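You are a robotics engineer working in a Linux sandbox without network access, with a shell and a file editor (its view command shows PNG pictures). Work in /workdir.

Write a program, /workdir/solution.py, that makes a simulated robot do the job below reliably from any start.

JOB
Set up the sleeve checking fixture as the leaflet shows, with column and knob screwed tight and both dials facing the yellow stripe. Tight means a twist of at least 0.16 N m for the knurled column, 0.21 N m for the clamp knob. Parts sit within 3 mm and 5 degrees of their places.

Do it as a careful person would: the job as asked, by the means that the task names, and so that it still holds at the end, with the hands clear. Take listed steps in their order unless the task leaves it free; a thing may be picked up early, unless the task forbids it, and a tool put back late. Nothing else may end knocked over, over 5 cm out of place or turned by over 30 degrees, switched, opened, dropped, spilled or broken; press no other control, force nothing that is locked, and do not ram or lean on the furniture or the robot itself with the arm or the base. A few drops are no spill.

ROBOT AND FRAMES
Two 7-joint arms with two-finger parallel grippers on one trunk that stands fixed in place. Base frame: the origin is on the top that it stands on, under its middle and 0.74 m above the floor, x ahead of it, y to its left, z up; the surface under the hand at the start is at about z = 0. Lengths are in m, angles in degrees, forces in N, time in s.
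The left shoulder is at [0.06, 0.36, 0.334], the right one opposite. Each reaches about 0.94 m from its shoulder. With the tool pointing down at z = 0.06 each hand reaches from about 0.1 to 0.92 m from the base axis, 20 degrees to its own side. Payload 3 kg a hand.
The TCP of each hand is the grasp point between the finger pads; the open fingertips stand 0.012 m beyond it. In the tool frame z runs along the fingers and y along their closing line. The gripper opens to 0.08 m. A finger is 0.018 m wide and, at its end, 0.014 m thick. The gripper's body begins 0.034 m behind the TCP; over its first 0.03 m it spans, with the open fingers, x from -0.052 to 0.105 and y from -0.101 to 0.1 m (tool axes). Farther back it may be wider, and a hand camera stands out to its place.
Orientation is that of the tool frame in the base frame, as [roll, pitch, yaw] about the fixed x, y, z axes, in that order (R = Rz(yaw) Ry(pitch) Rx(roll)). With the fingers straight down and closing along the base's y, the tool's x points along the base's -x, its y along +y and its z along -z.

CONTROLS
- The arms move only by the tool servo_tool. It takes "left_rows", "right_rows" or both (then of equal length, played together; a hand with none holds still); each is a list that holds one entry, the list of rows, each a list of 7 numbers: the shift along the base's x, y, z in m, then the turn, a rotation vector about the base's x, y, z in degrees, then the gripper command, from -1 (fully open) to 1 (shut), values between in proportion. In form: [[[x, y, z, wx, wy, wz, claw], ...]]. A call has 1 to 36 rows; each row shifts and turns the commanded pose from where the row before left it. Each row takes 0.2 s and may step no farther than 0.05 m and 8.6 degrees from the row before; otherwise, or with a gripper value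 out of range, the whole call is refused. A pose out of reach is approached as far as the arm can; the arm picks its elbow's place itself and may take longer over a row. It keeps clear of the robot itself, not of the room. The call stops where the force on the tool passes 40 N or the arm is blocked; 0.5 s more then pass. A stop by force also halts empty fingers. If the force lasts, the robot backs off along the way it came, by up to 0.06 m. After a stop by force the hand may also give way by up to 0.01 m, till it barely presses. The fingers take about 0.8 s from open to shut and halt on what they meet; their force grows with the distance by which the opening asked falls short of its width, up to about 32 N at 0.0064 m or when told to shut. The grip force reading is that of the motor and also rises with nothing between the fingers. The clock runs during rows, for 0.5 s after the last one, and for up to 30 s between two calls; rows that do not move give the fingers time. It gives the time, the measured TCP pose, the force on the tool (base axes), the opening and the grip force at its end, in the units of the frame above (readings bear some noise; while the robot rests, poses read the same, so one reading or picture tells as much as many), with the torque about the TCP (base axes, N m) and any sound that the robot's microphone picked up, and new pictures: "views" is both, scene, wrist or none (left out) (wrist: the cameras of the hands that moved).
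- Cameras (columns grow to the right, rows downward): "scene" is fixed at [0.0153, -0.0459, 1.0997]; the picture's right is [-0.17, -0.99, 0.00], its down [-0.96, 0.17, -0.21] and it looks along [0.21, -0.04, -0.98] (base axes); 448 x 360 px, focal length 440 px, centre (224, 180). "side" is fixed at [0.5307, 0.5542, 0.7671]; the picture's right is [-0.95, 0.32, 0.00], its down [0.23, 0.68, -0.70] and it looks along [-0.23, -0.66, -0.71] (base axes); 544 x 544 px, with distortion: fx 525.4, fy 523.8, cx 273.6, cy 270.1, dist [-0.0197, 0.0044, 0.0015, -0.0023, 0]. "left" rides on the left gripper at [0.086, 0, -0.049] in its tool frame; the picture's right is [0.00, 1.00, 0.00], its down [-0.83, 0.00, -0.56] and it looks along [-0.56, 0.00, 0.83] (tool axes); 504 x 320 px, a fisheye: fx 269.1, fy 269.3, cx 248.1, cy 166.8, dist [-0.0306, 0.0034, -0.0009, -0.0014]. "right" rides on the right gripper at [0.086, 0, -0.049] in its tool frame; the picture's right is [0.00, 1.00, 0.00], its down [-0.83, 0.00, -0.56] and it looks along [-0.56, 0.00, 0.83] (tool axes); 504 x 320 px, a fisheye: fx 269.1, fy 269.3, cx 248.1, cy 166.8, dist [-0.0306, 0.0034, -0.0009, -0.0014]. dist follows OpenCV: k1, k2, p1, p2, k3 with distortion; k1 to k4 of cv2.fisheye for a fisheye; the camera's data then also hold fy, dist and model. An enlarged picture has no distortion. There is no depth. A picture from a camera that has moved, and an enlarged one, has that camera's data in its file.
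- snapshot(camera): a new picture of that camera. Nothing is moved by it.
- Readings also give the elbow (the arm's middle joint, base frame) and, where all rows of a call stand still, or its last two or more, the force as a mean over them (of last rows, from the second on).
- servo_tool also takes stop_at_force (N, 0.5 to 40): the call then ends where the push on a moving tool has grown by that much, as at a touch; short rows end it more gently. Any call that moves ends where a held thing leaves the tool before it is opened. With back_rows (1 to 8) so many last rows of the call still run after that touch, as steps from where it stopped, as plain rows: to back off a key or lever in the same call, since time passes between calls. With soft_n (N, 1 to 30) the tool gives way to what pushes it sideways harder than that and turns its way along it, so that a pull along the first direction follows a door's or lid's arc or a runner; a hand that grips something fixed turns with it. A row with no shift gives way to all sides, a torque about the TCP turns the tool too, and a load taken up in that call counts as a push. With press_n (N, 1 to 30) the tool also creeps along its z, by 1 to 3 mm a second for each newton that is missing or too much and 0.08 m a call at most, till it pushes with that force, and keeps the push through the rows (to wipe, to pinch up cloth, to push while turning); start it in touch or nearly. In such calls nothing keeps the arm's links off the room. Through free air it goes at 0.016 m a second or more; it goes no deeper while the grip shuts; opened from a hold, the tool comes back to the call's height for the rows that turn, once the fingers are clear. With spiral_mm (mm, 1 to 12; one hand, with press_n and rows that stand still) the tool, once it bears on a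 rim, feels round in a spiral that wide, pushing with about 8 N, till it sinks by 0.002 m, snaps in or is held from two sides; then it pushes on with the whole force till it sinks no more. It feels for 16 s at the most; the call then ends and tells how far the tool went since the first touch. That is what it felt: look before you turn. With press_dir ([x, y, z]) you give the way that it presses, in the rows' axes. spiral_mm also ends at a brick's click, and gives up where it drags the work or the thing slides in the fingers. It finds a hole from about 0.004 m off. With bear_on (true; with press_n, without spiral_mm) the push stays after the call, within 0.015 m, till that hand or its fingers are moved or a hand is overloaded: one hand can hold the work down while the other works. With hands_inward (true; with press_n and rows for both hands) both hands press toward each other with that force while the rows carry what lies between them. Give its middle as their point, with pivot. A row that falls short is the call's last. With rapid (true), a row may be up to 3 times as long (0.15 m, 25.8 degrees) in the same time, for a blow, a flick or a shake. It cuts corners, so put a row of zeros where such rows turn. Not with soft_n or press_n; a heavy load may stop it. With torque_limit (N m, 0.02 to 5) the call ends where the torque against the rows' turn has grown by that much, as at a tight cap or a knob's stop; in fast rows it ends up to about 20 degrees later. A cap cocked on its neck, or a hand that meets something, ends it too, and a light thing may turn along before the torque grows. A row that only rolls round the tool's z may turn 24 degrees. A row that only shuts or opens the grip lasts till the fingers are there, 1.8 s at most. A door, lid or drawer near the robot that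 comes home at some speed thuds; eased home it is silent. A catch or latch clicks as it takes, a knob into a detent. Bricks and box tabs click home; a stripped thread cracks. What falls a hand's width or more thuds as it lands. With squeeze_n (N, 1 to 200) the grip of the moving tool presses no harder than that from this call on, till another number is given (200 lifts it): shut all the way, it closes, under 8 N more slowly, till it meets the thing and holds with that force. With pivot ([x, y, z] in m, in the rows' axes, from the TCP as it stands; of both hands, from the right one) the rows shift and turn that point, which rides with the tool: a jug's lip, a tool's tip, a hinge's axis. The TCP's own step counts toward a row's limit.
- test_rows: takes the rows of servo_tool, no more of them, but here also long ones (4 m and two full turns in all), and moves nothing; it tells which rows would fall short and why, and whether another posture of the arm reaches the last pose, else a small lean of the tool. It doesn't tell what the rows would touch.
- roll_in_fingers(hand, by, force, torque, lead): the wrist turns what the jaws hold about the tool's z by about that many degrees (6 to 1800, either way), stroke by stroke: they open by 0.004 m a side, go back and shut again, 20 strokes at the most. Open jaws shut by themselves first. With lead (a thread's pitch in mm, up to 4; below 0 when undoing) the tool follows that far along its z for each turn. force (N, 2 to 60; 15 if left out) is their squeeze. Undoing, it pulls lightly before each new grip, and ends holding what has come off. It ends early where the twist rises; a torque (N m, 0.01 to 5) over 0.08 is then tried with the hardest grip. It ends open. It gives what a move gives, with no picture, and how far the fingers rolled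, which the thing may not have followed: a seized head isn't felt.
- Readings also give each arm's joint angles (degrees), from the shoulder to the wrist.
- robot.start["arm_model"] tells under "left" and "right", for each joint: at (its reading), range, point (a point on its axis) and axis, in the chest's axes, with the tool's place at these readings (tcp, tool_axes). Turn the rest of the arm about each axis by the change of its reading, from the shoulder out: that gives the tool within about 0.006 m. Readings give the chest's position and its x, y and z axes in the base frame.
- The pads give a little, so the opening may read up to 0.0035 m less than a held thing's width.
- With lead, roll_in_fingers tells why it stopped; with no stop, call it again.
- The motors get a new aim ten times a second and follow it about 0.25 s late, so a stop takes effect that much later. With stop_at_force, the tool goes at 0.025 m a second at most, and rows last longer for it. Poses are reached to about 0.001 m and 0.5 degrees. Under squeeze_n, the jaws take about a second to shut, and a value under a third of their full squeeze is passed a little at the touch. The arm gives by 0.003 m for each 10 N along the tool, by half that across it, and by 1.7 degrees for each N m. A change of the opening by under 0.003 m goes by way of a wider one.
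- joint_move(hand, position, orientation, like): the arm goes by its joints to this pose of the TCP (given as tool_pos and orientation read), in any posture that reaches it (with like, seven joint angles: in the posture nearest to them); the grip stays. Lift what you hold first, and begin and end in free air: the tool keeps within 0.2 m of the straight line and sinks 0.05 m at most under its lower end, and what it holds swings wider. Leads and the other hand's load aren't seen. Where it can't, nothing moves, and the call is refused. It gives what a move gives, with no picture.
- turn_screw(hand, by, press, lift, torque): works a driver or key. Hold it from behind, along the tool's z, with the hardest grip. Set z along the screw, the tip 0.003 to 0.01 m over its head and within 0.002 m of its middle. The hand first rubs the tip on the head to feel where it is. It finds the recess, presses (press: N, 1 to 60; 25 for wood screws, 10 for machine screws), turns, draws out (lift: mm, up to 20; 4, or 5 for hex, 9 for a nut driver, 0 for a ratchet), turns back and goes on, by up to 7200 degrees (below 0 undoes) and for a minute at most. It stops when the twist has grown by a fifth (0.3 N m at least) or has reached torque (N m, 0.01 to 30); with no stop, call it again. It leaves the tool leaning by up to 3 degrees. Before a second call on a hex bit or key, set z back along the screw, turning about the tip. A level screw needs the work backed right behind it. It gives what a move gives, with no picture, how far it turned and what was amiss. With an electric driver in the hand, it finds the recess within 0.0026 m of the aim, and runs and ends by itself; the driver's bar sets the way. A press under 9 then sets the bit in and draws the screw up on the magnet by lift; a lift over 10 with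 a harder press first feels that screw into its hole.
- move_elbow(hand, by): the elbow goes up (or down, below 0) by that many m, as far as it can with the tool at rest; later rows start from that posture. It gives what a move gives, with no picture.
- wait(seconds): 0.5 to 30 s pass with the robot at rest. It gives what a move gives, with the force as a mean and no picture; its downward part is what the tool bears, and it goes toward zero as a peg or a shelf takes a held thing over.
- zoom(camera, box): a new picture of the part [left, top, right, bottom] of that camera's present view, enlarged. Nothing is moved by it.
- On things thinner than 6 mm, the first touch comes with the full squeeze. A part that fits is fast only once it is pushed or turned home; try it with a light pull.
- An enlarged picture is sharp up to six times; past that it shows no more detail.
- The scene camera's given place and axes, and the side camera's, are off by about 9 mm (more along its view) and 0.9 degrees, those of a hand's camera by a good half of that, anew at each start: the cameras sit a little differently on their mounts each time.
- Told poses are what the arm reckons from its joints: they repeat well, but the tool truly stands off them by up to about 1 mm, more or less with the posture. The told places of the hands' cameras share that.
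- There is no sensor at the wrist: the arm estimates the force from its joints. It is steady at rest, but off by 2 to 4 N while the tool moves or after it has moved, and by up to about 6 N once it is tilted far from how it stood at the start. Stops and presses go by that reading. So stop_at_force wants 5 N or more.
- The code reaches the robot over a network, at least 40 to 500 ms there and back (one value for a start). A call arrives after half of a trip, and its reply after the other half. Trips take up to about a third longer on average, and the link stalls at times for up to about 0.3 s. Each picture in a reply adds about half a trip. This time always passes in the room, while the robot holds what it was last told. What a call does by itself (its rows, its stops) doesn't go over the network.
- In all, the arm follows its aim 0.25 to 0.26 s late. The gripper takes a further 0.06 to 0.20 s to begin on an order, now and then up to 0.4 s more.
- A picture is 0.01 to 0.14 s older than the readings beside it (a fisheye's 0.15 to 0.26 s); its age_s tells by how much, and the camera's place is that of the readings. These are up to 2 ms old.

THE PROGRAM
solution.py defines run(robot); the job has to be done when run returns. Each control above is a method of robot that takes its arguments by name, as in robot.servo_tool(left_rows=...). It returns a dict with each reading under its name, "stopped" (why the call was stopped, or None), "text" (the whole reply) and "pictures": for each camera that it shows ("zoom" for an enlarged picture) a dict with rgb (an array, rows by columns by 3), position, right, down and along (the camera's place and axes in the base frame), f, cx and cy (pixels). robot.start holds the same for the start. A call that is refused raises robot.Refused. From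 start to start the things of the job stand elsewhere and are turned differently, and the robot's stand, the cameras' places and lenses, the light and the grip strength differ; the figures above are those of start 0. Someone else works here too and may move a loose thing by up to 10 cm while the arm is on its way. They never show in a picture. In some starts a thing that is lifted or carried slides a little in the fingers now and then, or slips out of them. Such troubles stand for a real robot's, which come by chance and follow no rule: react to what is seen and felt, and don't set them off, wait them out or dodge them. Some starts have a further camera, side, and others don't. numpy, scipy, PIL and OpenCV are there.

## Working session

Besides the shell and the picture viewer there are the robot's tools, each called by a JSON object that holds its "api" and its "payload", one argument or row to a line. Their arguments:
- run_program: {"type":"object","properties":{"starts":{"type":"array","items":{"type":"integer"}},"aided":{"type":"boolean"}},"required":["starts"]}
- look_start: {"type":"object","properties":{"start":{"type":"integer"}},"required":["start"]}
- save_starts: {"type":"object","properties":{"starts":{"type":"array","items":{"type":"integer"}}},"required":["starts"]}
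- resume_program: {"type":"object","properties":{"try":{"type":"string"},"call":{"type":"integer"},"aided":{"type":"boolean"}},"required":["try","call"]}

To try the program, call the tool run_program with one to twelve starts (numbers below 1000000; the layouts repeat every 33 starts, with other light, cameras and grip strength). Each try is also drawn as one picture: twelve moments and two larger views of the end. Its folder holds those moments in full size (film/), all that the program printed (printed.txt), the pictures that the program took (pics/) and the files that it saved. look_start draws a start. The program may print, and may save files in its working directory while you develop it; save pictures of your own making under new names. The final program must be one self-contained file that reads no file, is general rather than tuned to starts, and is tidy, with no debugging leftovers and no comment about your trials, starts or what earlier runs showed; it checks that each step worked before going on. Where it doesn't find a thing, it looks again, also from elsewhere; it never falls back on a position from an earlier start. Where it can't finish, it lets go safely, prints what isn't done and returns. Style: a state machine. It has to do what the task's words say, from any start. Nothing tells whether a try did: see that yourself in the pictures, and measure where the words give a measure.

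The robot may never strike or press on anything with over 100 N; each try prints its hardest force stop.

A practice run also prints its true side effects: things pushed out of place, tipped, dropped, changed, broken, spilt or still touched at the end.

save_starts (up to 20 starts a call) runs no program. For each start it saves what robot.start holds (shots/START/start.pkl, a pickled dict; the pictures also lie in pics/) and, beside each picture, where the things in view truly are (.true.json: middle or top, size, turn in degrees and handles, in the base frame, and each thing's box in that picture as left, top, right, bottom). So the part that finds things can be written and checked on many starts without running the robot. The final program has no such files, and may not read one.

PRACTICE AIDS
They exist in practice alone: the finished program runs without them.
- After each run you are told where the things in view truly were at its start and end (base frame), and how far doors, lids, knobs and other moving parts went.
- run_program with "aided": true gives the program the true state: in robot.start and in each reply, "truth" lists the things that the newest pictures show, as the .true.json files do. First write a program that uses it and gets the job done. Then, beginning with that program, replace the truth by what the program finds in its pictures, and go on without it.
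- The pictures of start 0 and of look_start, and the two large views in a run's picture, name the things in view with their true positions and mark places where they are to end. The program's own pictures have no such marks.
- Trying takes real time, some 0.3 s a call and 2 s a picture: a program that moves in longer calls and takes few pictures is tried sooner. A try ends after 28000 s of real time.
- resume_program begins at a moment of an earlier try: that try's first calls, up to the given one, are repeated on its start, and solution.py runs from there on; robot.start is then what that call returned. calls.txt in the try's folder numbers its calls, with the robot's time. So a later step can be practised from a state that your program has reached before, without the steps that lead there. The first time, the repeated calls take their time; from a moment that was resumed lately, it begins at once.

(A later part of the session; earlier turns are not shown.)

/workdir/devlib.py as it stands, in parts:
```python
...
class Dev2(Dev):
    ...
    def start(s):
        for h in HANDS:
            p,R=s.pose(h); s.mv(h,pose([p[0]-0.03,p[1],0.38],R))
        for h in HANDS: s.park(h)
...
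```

```bash
cd /workdir && cat src/j_plan.py
```

```text
# ---------------------------------------------------------------- planning a move of a part

HOVER_HEIGHT = 0.128
STAND_OFF = 45 * MM
TILTS = (0, 10, 20, 30, 36, 42, 48, 54, 60, 66, 72, 80, 90, 105, 120, 128, 135, 143, 152, 160, 180)

# Where a part may be gripped: width in mm, turns of the closing line about the part's z, the greatest tilt about
# that line, heights or points between the pads in mm, and an extra cost
GRIP_SPOTS = {
    "button": [(14, (0,), 180, (18.5, 21.5), 0)],
    "spigot": [(37.2, (0,), 180, (23.5, 29), 0)],
    "column": [(26, (0,), 135, (52, 40, 25), 0)],
    "pillar": [(20, (0,), 135, (62, 48, 35), 0)],
    "sleeve": [(56, (0,), 180, (15, 22), 0)],
    "washer": [(26, (0,), 90, (4.5, 6.8), 0)],
    "knob": [(33, (0,), 180, (9.5, 13.5), 0)],
    "bush": [(20, (0,), 180, (15.5, 18), 0)],
    "bridge": [(28, (90,), 48, [(0, y, 6), (0, y, 9.5)], abs(y) / 9) for y in (0, 14, -14, 36, -36, 56, -56)],
    "dial": [(44, (0, 180), 135, (DIAL_CENTRE,), 0), (18, (90, 270), 60, (DIAL_CENTRE + 8,), 0)],
}

# The points of the pads that may meet the part, as x and z of the tool in mm
PAD_POINTS = [(x, z) for x in (0, -4, 4) for z in (3, 6.5, 9)]
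PAD_POINTS_STRAIGHT, PAD_POINTS_TILTED = [(0, 5), (0, 8), (0, 9.6)], [(-6.5, 9.8), (6.5, 9.8)]

# The tilts at which a part may be let go on the table so that it comes to stand or to lie
RESTING_TILTS = {"button": (0, 90, 105, 120), "spigot": (0, 90, 102, 112), "column": (0, 90), "pillar": (0, 90),
                 "sleeve": (0, 15, 30, 90, 100, 108), "washer": (0, 20, 40), "knob": (0, 15, 30, 90, 102, 112),
                 "bush": (0, 12, 90, 105, 115), "bridge": (0,), "dial": (90, 75)}


@dataclass(eq=False)
class Grip:
    """A way to hold a part: the tool's pose in the part's frame, and its tilt from the part's axis."""
    tool: np.ndarray
    width: float
    tilt: float
    cost: float


def grip_families(kind):
    """The grips of a part in families of one direction each, the best families first."""
    families = []
    for width, spins, most, spots, extra in GRIP_SPOTS[kind]:
        tilts = {sign * tilt for tilt in TILTS if tilt <= most for sign in (-1, 1)}
        points = [MM * (spot * Z if np.isscalar(spot) else np.array(spot)) for spot in spots]
        for spin, tilt in itertools.product(spins, tilts):
            direction = turn(Z, spin) @ turn(Y, tilt) @ TOOL_DOWN
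            on_pad = PAD_POINTS + (PAD_POINTS_TILTED if tilt else PAD_POINTS_STRAIGHT)
            cost = extra + (5 + abs(tilt) / 15 if tilt else 0)
            family = [Grip(pose(point, direction) @ pose(-MM * np.array([x, 0, z])), width * MM, tilt,
                           cost + 1.2 * rank + abs(x) * (0.15 if tilt else 0.6) + 0.035 * (z - 3) ** 2)
                      for rank, point in enumerate(points) for x, z in on_pad]
            families.append(sorted(family, key=lambda grip: grip.cost))
    return sorted(families, key=lambda family: family[0].cost)


GRIPS = {kind: grip_families(kind) for kind in GRIP_SPOTS}


def equivalents(kind, T):
    """The poses in which the part fills the same room in the same way."""
    if kind == "dial":
        return T[None]
    if kind == "bridge":
        return np.concatenate([T @ SPINS[::12], T @ flipped(kind) @ SPINS[::12]])
    T = pose(T[:3, 3], axes(T[:3, 2], Z + 0.01 * X))
    return np.concatenate([T @ SPINS, T @ flipped(kind) @ SPINS]) if kind == "washer" else T @ SPINS


@cache
def hand_skin(opening):
    """Points on the hand, corners and edges mostly first, and the distance that each is to keep."""
    parts = [(solid, 5 * MM, 1.5 * MM) for solid in fingers(opening)] + [(solid, 9 * MM, 3.5 * MM) for solid in PALM]
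    rows = []
    for solid, spacing, margin in parts:
        points = solid.skin(spacing)
        faces = (np.abs(solid.local(points).T) > solid.half - 1e-9).sum(axis=1)
        rows.append(np.column_stack([points, np.full(len(points), margin), 0.15 ** faces * (faces < 3)]))
    skin = np.vstack(rows)
    skin = skin[clearance(PALM, skin[:, None, :3]) > -1 * MM]
    skin = skin[np.argsort(skin[:, 4] * np.random.default_rng(0).random(len(skin)))]
    return skin[:, :3], skin[:, 3]


def raised(poses, height):
    poses = np.array(poses)
    poses[..., 2, 3] += height
    return poses


def backed_off(tools, by=STAND_OFF):
    return tools @ pose(-by * Z)


def hovering(tools, balls=HAND_BALLS, least=0.03):
    """The poses above these in which the hand clears all that stands about on the table."""
    lowest = (tools[..., 2, :3] @ balls[:, :3].T - balls[:, 3]).min(axis=-1) + tools[..., 2, 3]
    return raised(tools, np.maximum(HOVER_HEIGHT - lowest, least))


def gaps_of_hand(solids, tools, opening):
    """How much room the hand has to spare at each tool pose, up to 6 mm."""
    points, margins = hand_skin(round(opening, 4))
    gaps = clearance(solids, apply_all(tools, points[:150]), margins[:150], 6 * MM)
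    if (gaps > 0).any():
        gaps[gaps > 0] = clearance(solids, apply_all(tools[gaps > 0], points), margins, 6 * MM)
    return gaps


def tightness(solids, tools, opening, way_out):
    """A cost for how near the hand comes to the solids at these tool poses and leaving them; infinite if too near."""
    costs = np.where(gaps_of_hand(solids, tools, opening) > 0, 0.0, np.inf)
    for by in (6 * MM, 20 * MM):
        free = np.isfinite(costs)
        if free.any():
            gaps = gaps_of_hand(solids, way_out(tools[free], by), opening)
            costs[free] += np.where(gaps > 0, (1 - gaps / (6 * MM)) ** 2, np.inf)
    return costs


def stances(hand, paths, obstacles):
    """For paths of tool poses that end in free air: the best posture at that end, and its cost."""
    q, costs = hand.arm.postures(paths[0])
    count, ways = costs.shape
    q, costs = q.reshape(-1, 7), (costs + hand.reluctance(paths[0])[:, None]).ravel()
    for stage, tools in enumerate(paths):
        live = np.flatnonzero(np.isfinite(costs))
        if len(live) and stage:
            moved, reached = hand.arm.solve(tools[live // ways], q[live], 14, 0.05)
            costs[live] += np.where(reached & (np.abs(moved - q[live]).max(axis=1) < 0.9), hand.arm.strain(moved),
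                                    np.inf) / len(paths)
            q[live] = moved
        if len(live):
            room = clearance(obstacles, *hand.arm.balls(q[live], HAND_BALLS[:None if tools is paths[-1] else 0]))
            costs[live] += np.where(room > 8 * MM, 40 * np.maximum(0, 0.03 - room), np.inf)
    best = costs.reshape(count, ways).argmin(axis=1) + ways * np.arange(count)
    return q[best], costs[best]


@dataclass
class Site:
    """Where a part is taken or left: its possible poses there, and what else is about."""
    shape: Shape
    poses: np.ndarray
    solids: list
    taking: bool = False
    depth: float = 0.0
    drop: float = 0.0
    costs: np.ndarray | float = 0.0
    known: dict = field(default_factory=dict)

    def path(self, tools, grip):
        """From these poses of the tool out to free air."""
        if self.taking:
            return [tools, backed_off(tools), hovering(backed_off(tools))]
        return [tools, hovering(tools, loaded_hand(self.shape, inverse(grip.tool)), self.depth + 0.03)]

    def has_room(self, family):
        """For each pose, whether some grip of the family may have room here."""
        if family[0] not in self.known:
            tools = raised(self.poses @ np.array([grip.tool for grip in family])[:, None], self.drop)
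            points, margins = hand_skin(round(family[0].width + 5 * MM, 4))
            room = tools[..., 2, 2] < (-0.3 if self.taking else 0.1)
            room &= (tools[..., 2, :3] @ points.T - margins).min(axis=-1) + tools[..., 2, 3] > 0
            if room.any():
                room[room] = clearance(self.solids, apply_all(tools[room], points[:150]), margins[:150], MM) > 0
            self.known[family[0]] = room.any(axis=0)
        return self.known[family[0]]

    def reach(self, hand, family, obstacles):
        """For each pose, the cost of the arm's reaching it with a grip of this family."""
        if (hand, family[0]) not in self.known:
            costs, live = np.full(len(self.poses), np.inf), self.has_room(family)
            if live.any():
                costs[live] = stances(hand, self.path(self.poses[live] @ family[0].tool, family[0]), obstacles)[1]
            self.known[hand, family[0]] = costs + self.costs
        return self.known[hand, family[0]]

    def best_way(self, grip, costs):
        """The cost, the tool's pose and the opening of the best way to work here with this grip."""
        best = (np.inf, None, None)
        ways = ([(0.0, slack, cost) for slack, cost in ((8 * MM, 0), (4.5 * MM, 1), (2.5 * MM, 2.5))] if self.taking
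                else [(drop, 3 * MM, 600 * drop) for drop in np.arange(0, self.drop + 0.1 * MM, 1.5 * MM)])
        for drop, slack, cost in ways:
            live = np.flatnonzero(costs + cost < best[0])
            if len(live):
                tools = raised(self.poses[live] @ grip.tool, drop)
                totals = costs[live] + cost + tightness(self.solids, tools, grip.width + 2 * slack,
                                                        backed_off if self.taking else raised)
                if totals.min() < best[0]:
                    best = totals.min(), tools[totals.argmin()], grip.width + 2 * slack
        return best


@dataclass
class Move:
    """A planned move: the tool's poses at the taking and the leaving, and the opening on the way in."""
    hand: Hand
    grip: Grip
    taking: np.ndarray
    opening: float
    target: Site
    leaving: np.ndarray
    cost: float


def in_contact(thing, T, others, heights, slack):
    """The other parts that this one, at pose T, would run into on its way straight up."""
    points = apply(T, thing.shape.skin) + np.array(heights)[:, None, None] * Z
    return [other for other in others if other is not thing and clearance(other.solids(), points).min() < slack]


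def taking_site(cell, thing, ignoring=()):
    return Site(thing.shape, equivalents(thing.kind, thing.pose), cell.solids(but=ignoring) + cell.bounds(), True)


def arm_manages(move, source, obstacles):
    """Whether the arm can follow both ends of the move with this very grip, and get from one to the other."""
    hand, grip = move.hand, move.grip
    (start, one), (goal, other) = (stances(hand, site.path(tool[None], grip), obstacles)
                                   for site, tool in ((source, move.taking), (move.target, move.leaving)))
    carried = loaded_hand(source.shape, inverse(grip.tool))
    return np.isfinite(one + other).all() and Wayfinder(hand, start[0], goal[0], obstacles + [CLUTTER], carried).route()


def plan_move(cell, thing, source, target, families=None, ignoring=()):
    """The best way to take the thing from the source to the target with one grip, or None."""
    obstacles = {hand: cell.obstacles(hand, but=[thing, *ignoring]) for hand in cell.hands}
    best, least = None, np.inf
    for family, hand in itertools.product(families or GRIPS[thing.kind], cell.hands):
        if least < 1.2 * family[0].cost + 2:
            break
        if not (source.has_room(family).any() and target.has_room(family).any()):
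            continue
        from_costs = source.reach(hand, family, obstacles[hand]) + 0.7 * cell.is_parked(hand)
        if not np.isfinite(from_costs).any():
            continue
        to_costs = target.reach(hand, family, obstacles[hand])
        for grip in family:
            if grip.cost + from_costs.min() + to_costs.min() < least:
                from_cost, taking, opening = source.best_way(grip, from_costs)
                cost, leaving, _ = target.best_way(grip, to_costs + from_cost + grip.cost)
                move = Move(hand, grip, taking, opening, target, leaving, cost)
                if cost < least and arm_manages(move, source, obstacles[hand]):
                    best, least = move, cost
    return best


def free_spots(cell, thing, hands):
    """Bare places on the table with room round them, the handiest first; chance varies the choice a little."""
    spots = np.array([(x, y, 0.004) for x in np.arange(0.16, 0.56, 0.02) for y in np.arange(-0.6, 0.61, 0.02)])
    spots = spots[[cell.on_table(spot, thing.shape.radius + 0.05) for spot in spots]]
    solids = [solid for solid in cell.solids(but=[thing]) if solid is not TABLE]
    room = clearance(solids, spots[:, None], thing.shape.radius, 0.1)
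    from_feet = {hand: np.linalg.norm(spots - hand.arm.points[0] * [1, 1, 0], axis=1) for hand in cell.hands}
    costs = (np.linalg.norm(spots - thing.middle, axis=1) - 8 * room
             + 4 * np.maximum(0, 0.38 - np.min(list(from_feet.values()), axis=0))
             + 8 * np.maximum(0, np.min([from_feet[hand] for hand in hands], axis=0) - 0.62))
    chosen = []
    for k in np.argsort(costs + cell.hands[0].random.uniform(0, 0.15, len(costs))):
        if room[k] > 0.012 and len(chosen) < 3 and all(distance(spots[k], other) > 0.1 for other in chosen):
            chosen.append(spots[k] * [1, 1, 0])
    return chosen


def poses_on_table(shape, spot, rotations):
    rise = -min(((shape.skin - shape.middle) @ rotation[2]).min() for rotation in rotations)
    return np.concatenate([pose(spot + rise * Z) @ SPINS @ pose(-R @ shape.middle, R) for R in rotations])


def either_side(tilt):
    return [turn(Y, tilt), turn(Y, -tilt)] if tilt else [np.eye(3)]


def costs_of_lying(cell, thing, spot, solids):
    """For each way to lie at a spot: how far from along its axis the part can then be gripped, and how awkwardly."""
    site = Site(thing.shape, poses_on_table(thing.shape, spot, either_side(90)), solids, True)
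    costs = np.full(len(site.poses), 40.0)
    families = (family for family in GRIPS[thing.kind] if site.has_room(family).any())
    for family, hand in itertools.product(itertools.islice(families, 4), cell.hands):
        reach = site.reach(hand, family, cell.obstacles(hand, but=[thing]))
        costs = np.minimum(costs, reach + abs(family[0].tilt) / 3)
    if thing.kind != "dial":
        costs = np.minimum(costs, np.roll(costs.reshape(2, -1)[::-1], len(SPINS) // 2, axis=1).ravel())
    return costs


def resting_sites(cell, thing, hands, as_held=None):
    """Sites at which the part may be left on the table: standing before lying, flat before leaning, last as held."""
    shape, lean = thing.shape, angle(thing.pose[:3, 2], Z)
    spots, solids = free_spots(cell, thing, hands), cell.solids(but=[thing]) + cell.bounds()
    tilts = [tilt for tilt in RESTING_TILTS[thing.kind] if tilt <= 90 or lean > 135]
    tall = np.ptp(shape.skin[:, 2]) > 0.02
    for tilt, spot in itertools.product([tilt for tilt in tilts if tilt < 45], spots):
        yield Site(shape, poses_on_table(shape, spot, either_side(tilt)), solids,
                   drop=(1.5 if tall and not tilt else 6) * MM)
    if max(tilts) > 45:
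        rated = sorted(((costs_of_lying(cell, thing, spot, solids), spot) for spot in spots), key=lambda v: v[0].min())
        for tilt, (costs, spot) in itertools.product([tilt for tilt in tilts if tilt > 45], rated):
            yield Site(shape, poses_on_table(shape, spot, either_side(tilt)), solids, drop=6 * MM,
                       costs=costs - costs.min())
    for spot in spots if as_held is not None else ():
        poses = poses_on_table(shape, spot, [as_held[:3, :3]])
        yield Site(shape, poses, solids, drop=6 * MM, costs=2 * (1 + poses[:, 0, 2]))


def plan_setting_down(cell, thing):
    source = taking_site(cell, thing)
    moves = (plan_move(cell, thing, source, target) for target in resting_sites(cell, thing, cell.hands))
    return next(filter(None, moves), None) or plan_makeshift(cell, thing)


def pinch_lines(shape):
    """The ways to pinch a solid of a part: the closing line's turn, the width, and the limits of the point pinched."""
    for solid in shape.solids:
        (x, y, z), widths = solid.half - 1.5 * MM, 2 * solid.half
        yield solid, turn(Z, 90), widths[0], (0, -y * (not solid.round), -z), (0, y * (not solid.round), z)
        yield solid, turn(X, 90), widths[2], *(((0.75 * x, 0, 0), (x, 0, 0)) if solid.round else ((-x, -y, 0), (x, y, 0)))


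def makeshift_grips(cell, thing, solid, line, width, low, high):
    """Finds by trial pinches of this kind for which the hand has room; each with its tool pose and opening.

    A trial holds the point pinched, the spin about the solid's axis, the tilt about the closing line, two small
    turns off that line which the part gives way to, the point of the pad, and the play beside each finger.
    """
    least = np.r_[low, -np.pi * solid.round, -np.pi, -0.26, -0.26, -7.5 * MM, 0, 2.5 * MM]
    most = np.r_[high, np.pi * solid.round, np.pi, 0.26, 0.26, 7.5 * MM, 10.5 * MM, 9 * MM]
    points, margins = hand_skin(round(width, 4))
    outward = np.outer(np.sign(points[:, 1]) * (margins == margins.min()), Y)
    solids, random = cell.solids() + cell.bounds(), cell.hands[0].random

    def tools(trials, skewed=True):
        spin, tilt, skew = (Rotation.from_rotvec(trials[:, columns] @ np.array(about)).as_matrix()
                            for columns, about in (([3], [Z]), ([4], [Y]), ([5, 6], [skewed * X, skewed * Z])))
        T = np.tile(np.eye(4), (len(trials), 1, 1))
        T[:, :3, :3] = spin @ line @ tilt @ skew
        T[:, :3, 3] = (spin @ trials[:, :3, None] - T[:, :3, :3:2] @ trials[:, 7:9, None])[..., 0]
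        return solid.pose @ T

    def rate(trials, count):
        """The room to spare, and a cost for an unsure hold."""
        T = thing.pose @ tools(trials)
        skin = apply_all(T, points[:count] + trials[:, 9, None, None] * outward[:count])
        leeway = np.max([np.minimum(0.2 * hand.arm.roughly_in_reach(T), hand.room_by_stands(skin[:, :200]) - 0.2 * MM)
                         for hand in cell.hands], axis=0)
        gaps = np.min([clearance(solids, skin, margins[:count], 2.5 * MM), -0.05 * (T[:, 2, 2] + 0.3), leeway], axis=0)
        off_middle = np.linalg.norm(apply(solid.pose, trials[:, :3]) - thing.shape.middle, axis=1)
        return gaps, (100 * np.abs(trials[:, 7]) + 200 * np.maximum(trials[:, 8] - 6 * MM, 0) + 25 * off_middle
                      + 3 * np.hypot(trials[:, 5], trials[:, 6]) - 800 * gaps - 2000 * np.minimum(gaps, 0))

    trials = random.uniform(least, most, (3000, len(least)))
    trials = trials[np.argsort(rate(trials, 150)[1])[:60]]
    gaps, costs = rate(trials, 500)
    for stride in np.geomspace(0.25, 0.02, 70):
        steps = stride * random.normal(size=trials.shape) * (random.random(trials.shape) < 0.4)
        tried = np.clip(trials + steps * np.minimum(most - least, 1.0), least, most)
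        new_gaps, new_costs = rate(tried, 500)
        better = new_costs < costs
        trials[better], gaps[better], costs[better] = tried[better], new_gaps[better], new_costs[better]
        worst, good = costs.argmax(), random.choice(np.argsort(costs)[:12])
        if gaps[worst] < 0:
            trials[worst], gaps[worst], costs[worst] = trials[good], gaps[good], costs[good]
    return [(Grip(tool, width, 0.0, cost), thing.pose @ taking, width + 2 * trial[9]) for trial, tool, taking, gap, cost
            in zip(trials, tools(trials, False), tools(trials), *rate(trials, None)) if gap > 0]


def plan_makeshift(cell, thing):
    """A move that gets a part out of a tight place by whatever can be pinched of it, or None."""
    source, options = taking_site(cell, thing), []
    obstacles = {hand: cell.obstacles(hand, but=[thing]) for hand in cell.hands}
    found = [option for pinch in pinch_lines(thing.shape) if 7.5 * MM < pinch[2] < 60 * MM
             for option in makeshift_grips(cell, thing, *pinch)]
    for hand in cell.hands if found else ():
        reach = stances(hand, source.path(np.array([option[1] for option in found]), None), obstacles[hand])[1]
        options += [(cost + grip.cost, hand, grip, taking, opening) for cost, (grip, taking, opening)
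                    in zip(reach, found) if np.isfinite(cost)]
    for cost, hand, grip, taking, opening in sorted(options, key=lambda option: option[0])[:12]:
        if gaps_of_hand(source.solids, np.array([backed_off(taking, by) for by in (6 * MM, 20 * MM)]), opening).min() > -MM:
            for target in resting_sites(cell, thing, [hand], taking @ inverse(grip.tool)):
                leaving = target.best_way(grip, target.reach(hand, [grip], obstacles[hand]))[1]
                move = Move(hand, grip, taking, opening, target, leaving, cost)
                if leaving is not None and arm_manages(move, source, obstacles[hand]):
                    return move
    return None


def plan_leaving(cell, hand, site):
    """The tool's pose for leaving the held part at this site, held as it now is, or None."""
    grip = Grip(inverse(hand.hold), hand.held_width, 0.0, 0.0)
    turns = np.linalg.norm(rotation_vector((site.poses @ grip.tool)[:, :3, :3] @ hand.tool[:3, :3].T), axis=1)
    return site.best_way(grip, site.reach(hand, [grip], cell.obstacles(hand)) + 3 * turns)[1]


def plan_turning(cell, dial, facing):
    """The best way to grip a standing dial by its faces and turn it on the spot to this rotation, or None."""
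    source = taking_site(cell, dial)
    others = cell.solids(but=[dial])
    short_way = np.degrees(rotation_vector(facing @ dial.pose[:3, :3].T)[2])
    families = [family for family in GRIPS["dial"] if family[0].width < 0.03 and family[0].tilt == 0]
    moves = []
    for hand, family, degrees in itertools.product(cell.hands, families, (short_way, short_way - 360 * np.sign(short_way))):
        for grip in family[:6]:
            tools = np.array([dial.pose @ pose(rotation=turn(Z, part * degrees)) @ grip.tool
                              for part in np.linspace(1, 0, 9)])
            path = [*tools[:-1, None], *source.path(tools[-1:], grip)]
            cost = stances(hand, path, cell.obstacles(hand))[1]
            cost += tightness(others, tools, grip.width + 6 * MM, raised).max()
            cost, taking, opening = source.best_way(grip, cost + grip.cost + abs(degrees) / 90 + cell.is_parked(hand))
            if taking is not None:
                moves.append((Move(hand, grip, taking, opening, source, tools[0], cost), path, degrees))
                break
    return min(moves, key=lambda option: option[0].cost, default=None)
```

```bash
cd /workdir && cat src/g_cell.py src/c_arm.py; cat dryall.sh t2.py
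```

```text
# ---------------------------------------------------------------- the work cell

TABLE = box((-300, 1200), (-1000, 1000), (-100, 0))
CAMERA_POLE = [cylinder(55, (0, 110), (-10, 0)), box((-70, 60), (-35, 35), (60, 110)), cylinder(30, (0, 1100), (-15, 0))]
CLUTTER = box((-300, 1200), (-1000, 1000), (-100, 105))
UNEXPLORED = [box((0, 310), (-1000, 1000), (-400, 0)).moved(pose(0.53 * X) @ LEAFLET_SLOPE),
              box((660, 1200), (-1000, 1000), (0, 1200))]


@dataclass(eq=False)
class Thing:
    kind: str
    pose: np.ndarray
    score: float = 0.0
    fitted: bool = False
    mishaps: int = 0
    shifts: int = 0

    @property
    def shape(self):
        return SHAPES[self.kind]

    @property
    def middle(self):
        return apply(self.pose, self.shape.middle)

    @property
    def doubtful(self):
        """Whether it may not be there at all: it was faintly seen, or has often foiled the hand."""
        return not self.fitted and (self.score < FAIR_FIT or self.mishaps > 2)

    def solids(self):
        return self.shape.placed(self.pose)


@dataclass(eq=False)
class Seat:
    """A part's place on the base, in mm: how deep it goes onto what receives it, and how far it may fall home."""
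    kind: str
    place: tuple
    receiver: str
    depth: float
    drop: float = 0.0
    twist: float = 0.0
    pose: np.ndarray | None = None
    filled_by: Thing | None = None
    tries: int = 0

    def height_of(self, thing):
        """How far above its home a part is that has entered this seat; infinite if it hasn't."""
        off = thing.middle - apply(self.pose, thing.shape.middle)
        lean = angle(thing.pose[:3, 2], Z)
        entered = (thing.kind == self.kind and np.linalg.norm(off[:2]) < 4 * MM and -3 < off[2] / MM < self.depth
                   and (min(lean, 180 - lean) if self.kind in ("bridge", "washer") else lean) < 8)
        return off[2] if entered else np.inf


def seats_on(base):
    """The seats in the leaflet's order."""
    stud, bushes = BASE_HOLES["stud"], (BUSH_SPACING, -BUSH_SPACING)
    seats = [*(Seat("button", (*hole, 9), "base", 13, 7.5) for hole in BASE_HOLES["rest"]),
             Seat("spigot", (*BASE_HOLES["centre"], 9), "base", 13, 4.5),
             Seat("column", (*stud, 22), "base", 14, twist=0.16),
             Seat("pillar", (*BASE_HOLES["pillar"], 9), "base", 13, 1.5),
             Seat("sleeve", (0, 0, 33), "spigot", 10, 3),
             Seat("bridge", (0, 0, 80), "column", 31, 3),
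             Seat("washer", (*stud, 92), "column", 19, 9),
             Seat("knob", (*stud, 100), "column", 11, twist=0.21),
             *(Seat("bush", (0, y, 81), "bridge", 11, 4.5) for y in bushes),
             *(Seat("dial", (0, y, 64), "bush", 37, 9) for y in bushes)]
    for seat in seats:
        seat.pose = base.pose @ pose(MM * np.array(seat.place))
    return seats


class Cell:
    """Both arms and all that is known of the table. One arm works while the other is parked."""

    def __init__(self, robot):
        readings = dict(robot.start)
        self.hands = [Hand(name, robot, readings) for name in ("left", "right")]
        self.things, self.seats, self.outline = [], [], None
        self.fixed = [TABLE, *CAMERA_POLE, *self.hands[0].stand, *self.hands[1].stand]
        for hand in self.hands:
            hand.other_stand = self.other(hand).stand
        self.parking = {hand: self.parking_posture(hand) for hand in self.hands}

    @staticmethod
    def parking_posture(hand):
        foot = hand.arm.points[0] * [1, 1, 0]
        outward = 25 * np.sign(foot[1])
        q, strain = hand.arm.postures(pose(foot + 0.33 * heading(outward) + 0.45 * Z, turn(Z, outward) @ TOOL_DOWN)[None])
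        return q[0, strain.argmin()]

    def other(self, hand):
        return self.hands[hand is self.hands[0]]

    def of_kind(self, *kinds):
        return [thing for thing in self.things if thing.kind in kinds]

    def loose_parts(self):
        return [thing for thing in self.things if thing.shape.loose and not thing.fitted]

    def open_seats(self, kind):
        return [seat for seat in self.seats if seat.kind == kind and seat.filled_by is None]

    def forget(self, thing):
        self.things = [other for other in self.things if other is not thing]

    def on_table(self, point, margin=5 * MM):
        return cv2.pointPolygonTest(self.outline, (float(point[0]), float(point[1])), True) > margin

    def solids(self, but=()):
        """The things on the table and the robot's fixed parts."""
        held = [hand.held for hand in self.hands]
        return self.fixed + [solid for thing in self.things if thing not in but and thing not in held
                             for solid in thing.solids()]

    def bounds(self):
        """The room behind the leaflet is out of bounds."""
        for leaflet in self.of_kind("leaflet"):
            return [box(((leaflet.pose[0, 3] + 0.105) / MM, 1200), (-1000, 1000), (0, 1200))]
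        return UNEXPLORED

    def obstacles(self, hand, but=()):
        """All that this hand must keep off once the other one is parked."""
        other = self.other(hand)
        parked = self.parking[other]
        tool = other.arm.chain(parked[None])[2][0]
        return (self.solids(but) + self.bounds() + other.arm.links(parked)
                + [solid.moved(tool) for solid in PALM + fingers(FULL_OPENING)])

    def is_parked(self, hand):
        return np.abs(hand.posture - self.parking[hand]).max() < 0.2

    def park(self, hand):
        if not self.is_parked(hand):
            self.go(hand, self.parking[hand], self.solids() + self.bounds() + self.other(hand).solids())

    def travel(self, hand, q):
        self.park(self.other(hand))
        self.go(hand, q, self.obstacles(hand))

    @staticmethod
    def go(hand, q, obstacles):
        route = Wayfinder(hand, hand.posture, q, obstacles + [CLUTTER], hand.carried_balls()).route()
        if route is None:
            raise Setback(f"no free way for the {hand.name} arm")
        hand.follow(route)

    def picture(self, hand, target, radius):
        picture = hand.picture(target, radius, [solid for each in self.hands for solid in each.solids()])
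        self.explain(picture)
        return picture

    def explain(self, picture):
        for board in self.of_kind("pin block", "parts board"):
            picture.claim(board.shape, board.pose)

    def viewpoints(self, hand, target, span, elevations, apart_from, subject):
        """Postures from which this hand sees the target, each with its cost."""
        choices = list(itertools.product(range(0, 360, 30), elevations))
        tools = np.array([hand.viewing_pose(target, span, yaw, elevation) for yaw, elevation in choices])
        eyes = (tools @ hand.mount)[:, :3, 3]
        costs = np.array([2.5 * elevations.index(elevation) for _, elevation in choices])
        costs += 40 * np.maximum(0, 0.08 - tools[:, 0, 3])
        for picture in apart_from:
            costs += [0.3 * max(0.0, 40 - angle(eye - target, picture.eye - target)) for eye in eyes]
        obstacles = self.obstacles(hand, but=[subject])
        spots = target + 0.012 * np.array([X, Y, -X, -Y]) + 0.004 * Z
        for solid in obstacles:
            costs += 3 * (solid.hides(spots, eyes[:, None]) & (solid.gap(spots) > 0)).sum(axis=1)
        q, strain = hand.arm.postures(tools)
        costs = costs[:, None] + strain + 0.6 * np.abs(q - hand.posture).max(axis=2) + 1.5 * self.is_parked(hand)
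        q, costs = q.reshape(-1, 7), costs.ravel()
        costs[clearance(obstacles + [CLUTTER], *hand.arm.balls(q, HAND_BALLS)) < TRAVEL_MARGIN] = np.inf
        best = costs.reshape(strain.shape).argmin(axis=1) + strain.shape[1] * np.arange(len(tools))
        return [(costs[k], hand, q[k]) for k in best if np.isfinite(costs[k])]

    def look(self, target, radius, span=0.28, elevations=(80, 62), apart_from=(), subject=None, hands=None):
        """A picture of the target from the best free viewpoint; the first elevations are preferred."""
        hands = hands or [hand for hand in self.hands if distance(target, hand.arm.points[0]) < 1.0]
        views = []
        for extra in (0, 1, 2):
            views += [(cost + 2 * extra, hand, q) for each in hands for cost, hand, q in
                      self.viewpoints(each, target, span + 0.08 * extra, elevations, apart_from, subject)]
            views.sort(key=lambda view: view[0])
            if views and views[0][0] < 6 + 2 * extra:
                break
        for _, hand, q in views[:6]:
            try:
                self.travel(hand, q)
            except Setback:
                continue
            return self.picture(hand, target, radius)
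        return None

    def rise(self):
        """Takes both hands straight up, then back from the table's far edge, and parks them."""
        for hand in self.hands:
            hand.slide(shifted(hand.tool, Z * max(0.0, 0.36 - hand.tool[2, 3])))
            hand.slide(shifted(hand.tool, X * min(0.0, 0.5 - hand.tool[0, 3])))
        for hand in sorted(self.hands, key=lambda each: distance(each.posture, self.parking[each])):
            self.park(hand)

# ---------------------------------------------------------------- arm kinematics

EASY_POSTURE = np.radians([0, -10, 0, 120, 0, 50, -30])
JOINT_MARGIN = np.radians(5)
FULL_OPENING = 80 * MM
TOOL_DOWN = np.diag([-1.0, 1.0, -1.0])
CAMERA_ON_TOOL = MM * np.array([86, 0, -49])
PALM = [box((-23, 23), (-93, 93), (-100, -34)), box((-23, 23), (-101, 101), (-100, -41)),
        box((-32, 32), (-70, 70), (-100, -42)), box((-54, -30), (-18, 18), (-84, -47)),
        box((30, 96), (-8, 8), (-95, -62)),
        box((-15, 15), (-9.5, 17), (-38, -8.5)).moved(pose(CAMERA_ON_TOOL, axes((-0.56, 0, 0.83), Y)))]
WRIST_BALLS = MM * np.array([(0, 0, -135, 55), (0, 0, -200, 58), (0, 0, -245, 52)])
HAND_BALLS = MM * np.array([(0, 0, -5, 22), (0, 42, -8, 26), (0, -42, -8, 26), (0, 0, -68, 50), (0, 66, -66, 46),
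                            (0, -66, -66, 46), (52, 0, -76, 24), (96, 0, -70, 26)])


def fingers(opening):
    inner = opening / 2 / MM
    return [box((-half, half), side * np.array([inner + near, inner + far]), zs) for side in (-1, 1)
            for half, near, far, zs in ((9, 0, 14.5, (-6, 12)), (10.5, 2, 20, (-20, -6)), (10.5, 2, 26, (-36, -20)))]


class Arm:
    """Forward and inverse kinematics, for many postures at once."""

    def __init__(self, model, chest):
        self.at = np.radians(model["at"])
        self.low, self.high = np.radians(model["range"]).T
        self.points = np.array(model["point"]) + chest
        self.axes = unit(model["axis"])
        tool_axes = np.array(model["tool_axes"])
        self.tool = pose(np.array(model["tcp"]) + chest, axes(tool_axes[2], tool_axes[0]))
        self.cross = np.array([np.cross(np.eye(3), a) for a in self.axes])

    def chain(self, q):
        """Joint points, joint axes and tool pose of postures q (n by 7)."""
        n = len(q)
        R, p = np.tile(np.eye(3), (n, 1, 1)), np.zeros((n, 3))
        points, directions = np.empty((n, 7, 3)), np.empty((n, 7, 3))
        for j in range(7):
            points[:, j] = R @ self.points[j] + p
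            directions[:, j] = R @ self.axes[j]
            a, K = (q[:, j] - self.at[j])[:, None, None], self.cross[j]
            R = R @ (np.eye(3) + np.sin(a) * K + (1 - np.cos(a)) * (K @ K))
            p = points[:, j] - R @ self.points[j]
        T = np.tile(np.eye(4), (n, 1, 1))
        T[:, :3, :3] = R @ self.tool[:3, :3]
        T[:, :3, 3] = R @ self.tool[:3, 3] + p
        return points, directions, T

    def solve(self, goals, q, rounds=40, ease=0.15):
        """Postures near q that reach the goal poses, and which of them do."""
        q = np.array(q, float)
        low, high = self.low + JOINT_MARGIN, self.high - JOINT_MARGIN
        for k in range(rounds + 1):
            points, directions, T = self.chain(q)
            spin = rotation_vector(goals[:, :3, :3] @ T[:, :3, :3].transpose(0, 2, 1))
            error = np.hstack([goals[:, :3, 3] - T[:, :3, 3], 0.25 * spin])
            if k == rounds:
                return q, np.linalg.norm(error, axis=1) < 1 * MM
            J = np.concatenate([np.cross(directions, T[:, None, :3, 3] - points), 0.25 * directions], axis=2)
            free = np.where((q <= low) | (q >= high), 0.05, 1.0) if k % 4 else np.ones_like(q)
            drift = -free * self.strain_slope(q) * (ease if k < rounds - 6 else 0)
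            rest = error - np.einsum("nji,nj->ni", J, drift)
            A = np.einsum("nji,nj,njk->nik", J, free, J) + 2e-4 * np.eye(6)
            step = drift + free * np.einsum("nji,ni->nj", J, np.linalg.solve(A, rest[..., None])[..., 0])
            step *= np.minimum(1, 0.4 / (np.abs(step).max(axis=1, keepdims=True) + 1e-9))
            q = np.clip(q + step, low, high)

    def strain(self, q):
        """How awkward postures are: elbow off to the side, joints near their ends, forearm folded onto its side."""
        near = np.maximum(0, 1 - np.minimum(q - self.low, self.high - q) / 0.5)
        folded = np.maximum(0, q[:, 3] - 2.7) * np.sin(q[:, 4]) ** 2
        return 0.5 * q[:, 2] ** 2 + 0.35 * q[:, 4] ** 2 + 2 * (near ** 2).sum(axis=1) + 25 * folded

    def strain_slope(self, q):
        slope = 8 * (np.maximum(0, 1 - (self.high - q) / 0.5) - np.maximum(0, 1 - (q - self.low) / 0.5))
        return np.clip(slope + q * [0, 0, 1, 0, 0.5, 0, 0], -2, 2)

    def seeds(self, goals):
        """Starting postures for each goal: facing it, the last joint either way round."""
        away = goals[:, :2, 3] - self.points[0, :2]
        q = np.tile(EASY_POSTURE, (len(goals), 1))
        q[:, 0] = np.clip(np.arctan2(away[:, 1], away[:, 0]) * self.axes[0, 2], -2.5, 2.5)
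        result = []
        for roll, wrist in ((-2.6, 0), (-0.8, 0), (1.0, 0), (-1.8, 1.3), (0.3, 1.3), (-1.8, -1.3), (0.3, -1.3)):
            q[:, 6], q[:, 4] = roll, wrist
            result.append(q.copy())
        for roll, wrist in ((-2.0, 2.2), (1.0, 2.2), (-2.5, -2.2), (0.3, -2.2)):
            q[:, 1], q[:, 3], q[:, 4], q[:, 5], q[:, 6] = 0.3, 2.8, wrist, 0.0, roll
            result.append(q.copy())
        return np.stack(result, axis=1)

    def postures(self, goals):
        """For each goal pose, several postures and their strain (infinite where it is missed)."""
        seeds = self.seeds(goals)
        n, k = seeds.shape[:2]
        q, reached = self.solve(np.repeat(goals, k, axis=0), seeds.reshape(-1, 7))
        return q.reshape(n, k, 7), np.where(reached, self.strain(q), np.inf).reshape(n, k)

    def roughly_in_reach(self, tools):
        """How far the wrist is inside the shell round the shoulder that it can reach."""
        spans = np.linalg.norm(tools[:, :3, 3] - 0.21 * tools[:, :3, 2] - self.points[1], axis=1)
        return np.minimum(spans - 0.32, 0.74 - spans)

    def balls(self, q, carried=np.zeros((0, 4))):
        """Centres and radii of balls that cover the arm from the elbow on, and those that the tool carries."""
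        points, directions, T = self.chain(q)
        elbow, wrist, bulge = points[:, 3], points[:, 4], 0.07 * directions[:, 5]
        links = [points[:, 2], elbow, (2 * elbow + wrist) / 3, (elbow + 2 * wrist) / 3, wrist, wrist + bulge,
                 wrist - bulge]
        on_tool = np.vstack([WRIST_BALLS, carried])
        return (np.concatenate([np.stack(links, axis=1), apply_all(T, on_tool[:, :3])], axis=1),
                np.r_[0.1, 0.11, 0.1, 0.1, 0.065, 0.06, 0.06, on_tool[:, 3]])

    def links(self, q):
        points, directions, T = (value[0] for value in self.chain(q[None]))
        return [rod(points[1] - 0.085 * directions[1], points[1] + 0.085 * directions[1], 0.07),
                rod(points[1], points[2], 0.085), rod(points[2], points[3], 0.1), rod(points[3], points[4], 0.085),
                rod(points[4] - 0.06 * directions[5], points[4] + 0.06 * directions[5], 0.06),
                rod(apply(T, -0.14 * Z), apply(T, -0.23 * Z), 0.055)]

    def stand(self):
        """The foot and the column on it."""
        x, y, z = self.points[0] / MM
        return [cylinder(76, (0, 140), (x, y)), box((x - 160, x - 20), (y - 96, y + 96), (0, 110)),
                cylinder(68, (140, z + 60), (x, y))]
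#!/bin/bash
# dry run of the planner on layouts
cd /workdir; export OMP_NUM_THREADS=1 OPENBLAS_NUM_THREADS=1
printf "%s\n" "$@" | xargs -P2 -I{} timeout 500 python3 t2.py {} 2>&1 | sort -n
from dv import *
def dry(d,verbose=False):
    j,c=surveyed(d); st=State.CHOOSE; n=0; out=[]; T0=time.process_time()
    while st is not State.FACE_DIALS and n<120:
        n+=1
        if st is State.CHOOSE: st=j.choose()
        elif st is State.EXAMINE: st=State.PLAN
        elif st is State.PLAN:
            t=time.process_time()
            try: st=j.plan()
            except Setback as e:
                out.append(f'FAIL({j.thing.kind}@{j.thing.middle.round(3).tolist()} for {j.seat.kind} {time.process_time()-t:.0f}s)')
                if j.thing.kind==j.seat.kind: j.thing.pose=j.seat.pose; j.thing.fitted=True; j.seat.filled_by=j.thing
                else: c.forget(j.thing)
                st=State.CHOOSE
            dt=time.process_time()-t
        elif st is State.TAKE:
            m=j.move; T=m.leaving@inverse(m.grip.tool)
            out.append(f"{j.thing.kind[:3]}{'' if j.to_seat else '>TABLE'}{'/%d'%m.grip.tilt if m.grip.tilt else ''}{':c%.0f'%m.cost if m.cost>18 else ''}{':%.0fs'%dt if dt>5 else ''}")
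            if verbose: print(f"{j.thing.kind:7s}{m.hand.name:6s} tilt{m.grip.tilt:4d} cost {m.cost:4.1f} slack {(m.opening-m.grip.width)*500:.1f} seat {j.to_seat} hold {(inverse(m.grip.tool)[:3,3]*1e3).round(1)} drop {(T[2,3]-j.seat.pose[2,3])*1e3:.1f} {dt:.1f}s")
            j.thing.pose=T
            if j.to_seat: j.thing.pose[:3,3]=j.seat.pose[:3,3]; j.thing.fitted=True; j.seat.filled_by=j.thing
            st=State.CHOOSE
        elif st is State.SEARCH: out.append('missing-'+j.seat.kind); t=Thing(j.seat.kind,j.seat.pose,0.7,fitted=True); c.things.append(t); j.seat.filled_by=t; st=State.CHOOSE
        else: out.append(str(st)); break
    for x in c.of_kind('dial'):
        o=plan_turning(c,x,j.base.pose[:3,:3]); out.append('turn:'+('%d'%o[2] if o else 'FAIL')); x.pose=pose(x.pose[:3,3],j.base.pose[:3,:3])
    print(d.split('start')[1],' '.join(out),f'[{time.process_time()-T0:.0f}s]',flush=True)
def latest(k): return sorted(os.path.dirname(f) for f in glob.glob(f'runs/*_start{k}/things.pkl'))[-1]
if __name__=='__main__':
    for k in sys.argv[1:]: dry(latest(int(k)))
```

```bash
cd /workdir && cp -r src bak/src_0425 && export PYTHONPATH=.:$PYTHONPATH OMP_NUM_THREADS=1 OPENBLAS_NUM_THREADS=1 && python3 - <<'E'
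import pickle,numpy as np
s=pickle.load(open('shots/0/start.pkl','rb'))
for n in ('left','right'):
    m=s['arm_model'][n]; print(n,m['range'],np.round(m['axis'][6],3),np.round(m['tool_axes'],2).tolist(), m['at'])
E
cat devhooks.py; cat lg.sh; cat rep.py
```

```text
left [[-164.0, 164.0], [-99.0, 99.0], [-164.0, 164.0], [6.0, 174.0], [-164.0, 164.0], [-33.0, 179.0], [-209.0, 119.0]] [0. 0. 1.] [[-1.0, -0.0, 0.0], [-0.0, 1.0, 0.0], [0.0, 0.0, -1.0]] [34.96, 20.65, 4.62, 91.6, -1.76, 67.82, 40.01]
right [[-164.0, 164.0], [-99.0, 99.0], [-164.0, 164.0], [6.0, 174.0], [-164.0, 164.0], [-33.0, 179.0], [-209.0, 119.0]] [ 0.  0. -1.] [[-1.0, -0.0, -0.0], [-0.0, 1.0, 0.0], [0.0, 0.0, -1.0]] [4.34, -45.75, -14.69, 161.37, -11.67, 63.89, -0.88]
import builtins,pickle,time
_LOG=open('log.txt','w')
def log(*a): builtins.print(*a,file=_LOG,flush=True)
PICLOG=[]; _T0=time.time(); _TR={}
NAMES={'rest button':'button','centring spigot':'spigot','guide pillar':'pillar','master sleeve':'sleeve','gauge bridge':'bridge','thick washer':'washer','stem bush':'bush','dial gauge':'dial','knurled column':'column','clamp knob':'knob'}
def CLOCK(job): return f"t={job.cell.hands[0].readings.get('time_s',0):.0f} real={time.time()-_T0:.0f} cpu={time.process_time():.0f}"
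def TRUTH(thing):
    m=[(distance(t['centre'],thing.middle),t) for t in _TR.get('t',[]) if NAMES.get(t['name'])==thing.kind]
    if not m: return ''
    t=min(m,key=lambda v:v[0])[1]
    return f"| truth err {((thing.middle-t['centre'])*1e3).round(1)} tilt {t['tilt']} yaw {t['yaw']}"
_cp=Cell.picture
def _picture(s,hand,target,radius):
    p=_cp(s,hand,target,radius)
    PICLOG.append(dict(hand=hand.name,target=target,readings={k:v for k,v in hand.readings.items() if k.startswith(('left_','right_'))},fix=hand.calibration.mount_fix.copy(),offset=hand.calibration.offset.copy(),
        things=[(t.kind,t.pose.copy(),t.fitted,t is hand.held) for t in s.things],hold=hand.hold,outline=s.outline,truth=_TR.get('t')))
    p.n=len(PICLOG)-1
    pickle.dump(PICLOG,open('piclog.pkl','wb')); return p
Cell.picture=_picture
_run=run
def run(robot):
    z=robot.zoom
    class R:
        def __getattr__(s,n): return getattr(robot,n)
        def zoom(s,**k):
            r=z(**k)
            if r.get('truth'): _TR['t']=r['truth'] if isinstance(r['truth'],list) else r['truth'].get('things',[])
            return r
    try: _run(R())
    except Exception:
        import traceback; log(traceback.format_exc()); raise
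    log('END',round(time.time()-_T0))
_call=Hand.call
_TRACE=open('trace.txt','w')
def _c(s,control,**a):
    rows=a.get(s.name+'_rows')
    d={k:v for k,v in a.items() if not k.endswith('_rows') and k not in('like','hand')}
    if rows: d['sum']=(np.sum(rows[0],axis=0)[:6]*[1e3,1e3,1e3,1,1,1]).round(1).tolist(); d['n']=len(rows[0]); d['claw']=round(rows[0][-1][6],2)
    if 'position' in d: d['position']=np.round(d['position'],3).tolist(); d['orientation']=np.round(d['orientation']).tolist()
    try: r=_call(s,control,**a)
    except Exception as e:
        builtins.print(s.name,control,d,'EXC',e,file=_TRACE,flush=True); log('      exc',s.name,control,str(e)[:150]); raise
    builtins.print(r['time_s'],s.name,control,d,'->',np.round(s.reading('tool_pos'),4).tolist(),s.reading('orientation'),'F',s.reading('wrist_force'),s.reading('wrist_torque'),'gap',s.opening,'q',s.reading('joint angles'),r['stopped'] or '',file=_TRACE,flush=True)
    if r['stopped'] and a.get('stop_at_force',99)>9: log('      stop',r['time_s'],control,d,r['stopped'][:200])
    return r
Hand.call=_c
def EXTRA(r): return {k:v for k,v in r.items() if not k.startswith(('left_','right_','chest','time_s','text','stopped','pictures','truth'))}
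_sv=Job.survey
def _survey(s):
    r=_sv(s); pickle.dump(([(t.kind,t.pose) for t in s.cell.things],s.cell.outline),open('things.pkl','wb')); return r
Job.survey=_survey
#!/bin/bash
# lg.sh run [from-pattern] : compact log
sed -n "/${2:-SURVEY}/,\$p" runs/$1/log.txt | grep -v "^CHOOSE\|^PLAN\|^CARRY\|^CHECK\|^INSERT\|^EXAMINE\|^RECOVER\|shift base\|      stop.*\(spiral\|roll_in\)" | sed -e 's/ real=.*//; s/truth err//; s/\[ */[/g; s/  */ /g' | cut -c1-${3:-170}
from dv import *
for d in sorted(glob.glob(f'runs/{sys.argv[1]}_start*'),key=lambda d:int(d.split('start')[1])):
    k=int(d.split('start')[1]); txt=open(d+'/log.txt').read()
    print(d,[l for l in txt.split('\n') if l.startswith(('sightings','END'))],'exc',txt.count(' exc '),'exam',txt.count('  examine'))
    if not os.path.exists(d+'/things.pkl'): continue
    j,c=surveyed(d); report(c,k)
    for t in truth(k):
        if t['kind'] in('leaflet','pin block','parts board'):
            m=c.of_kind(t['kind'])
            if not m or distance(m[0].pose[:2,3],t['centre'][:2])>0.004: print('    LARGE',t['kind'],t['centre'],m and m[0].pose[:2,3].round(3))
```

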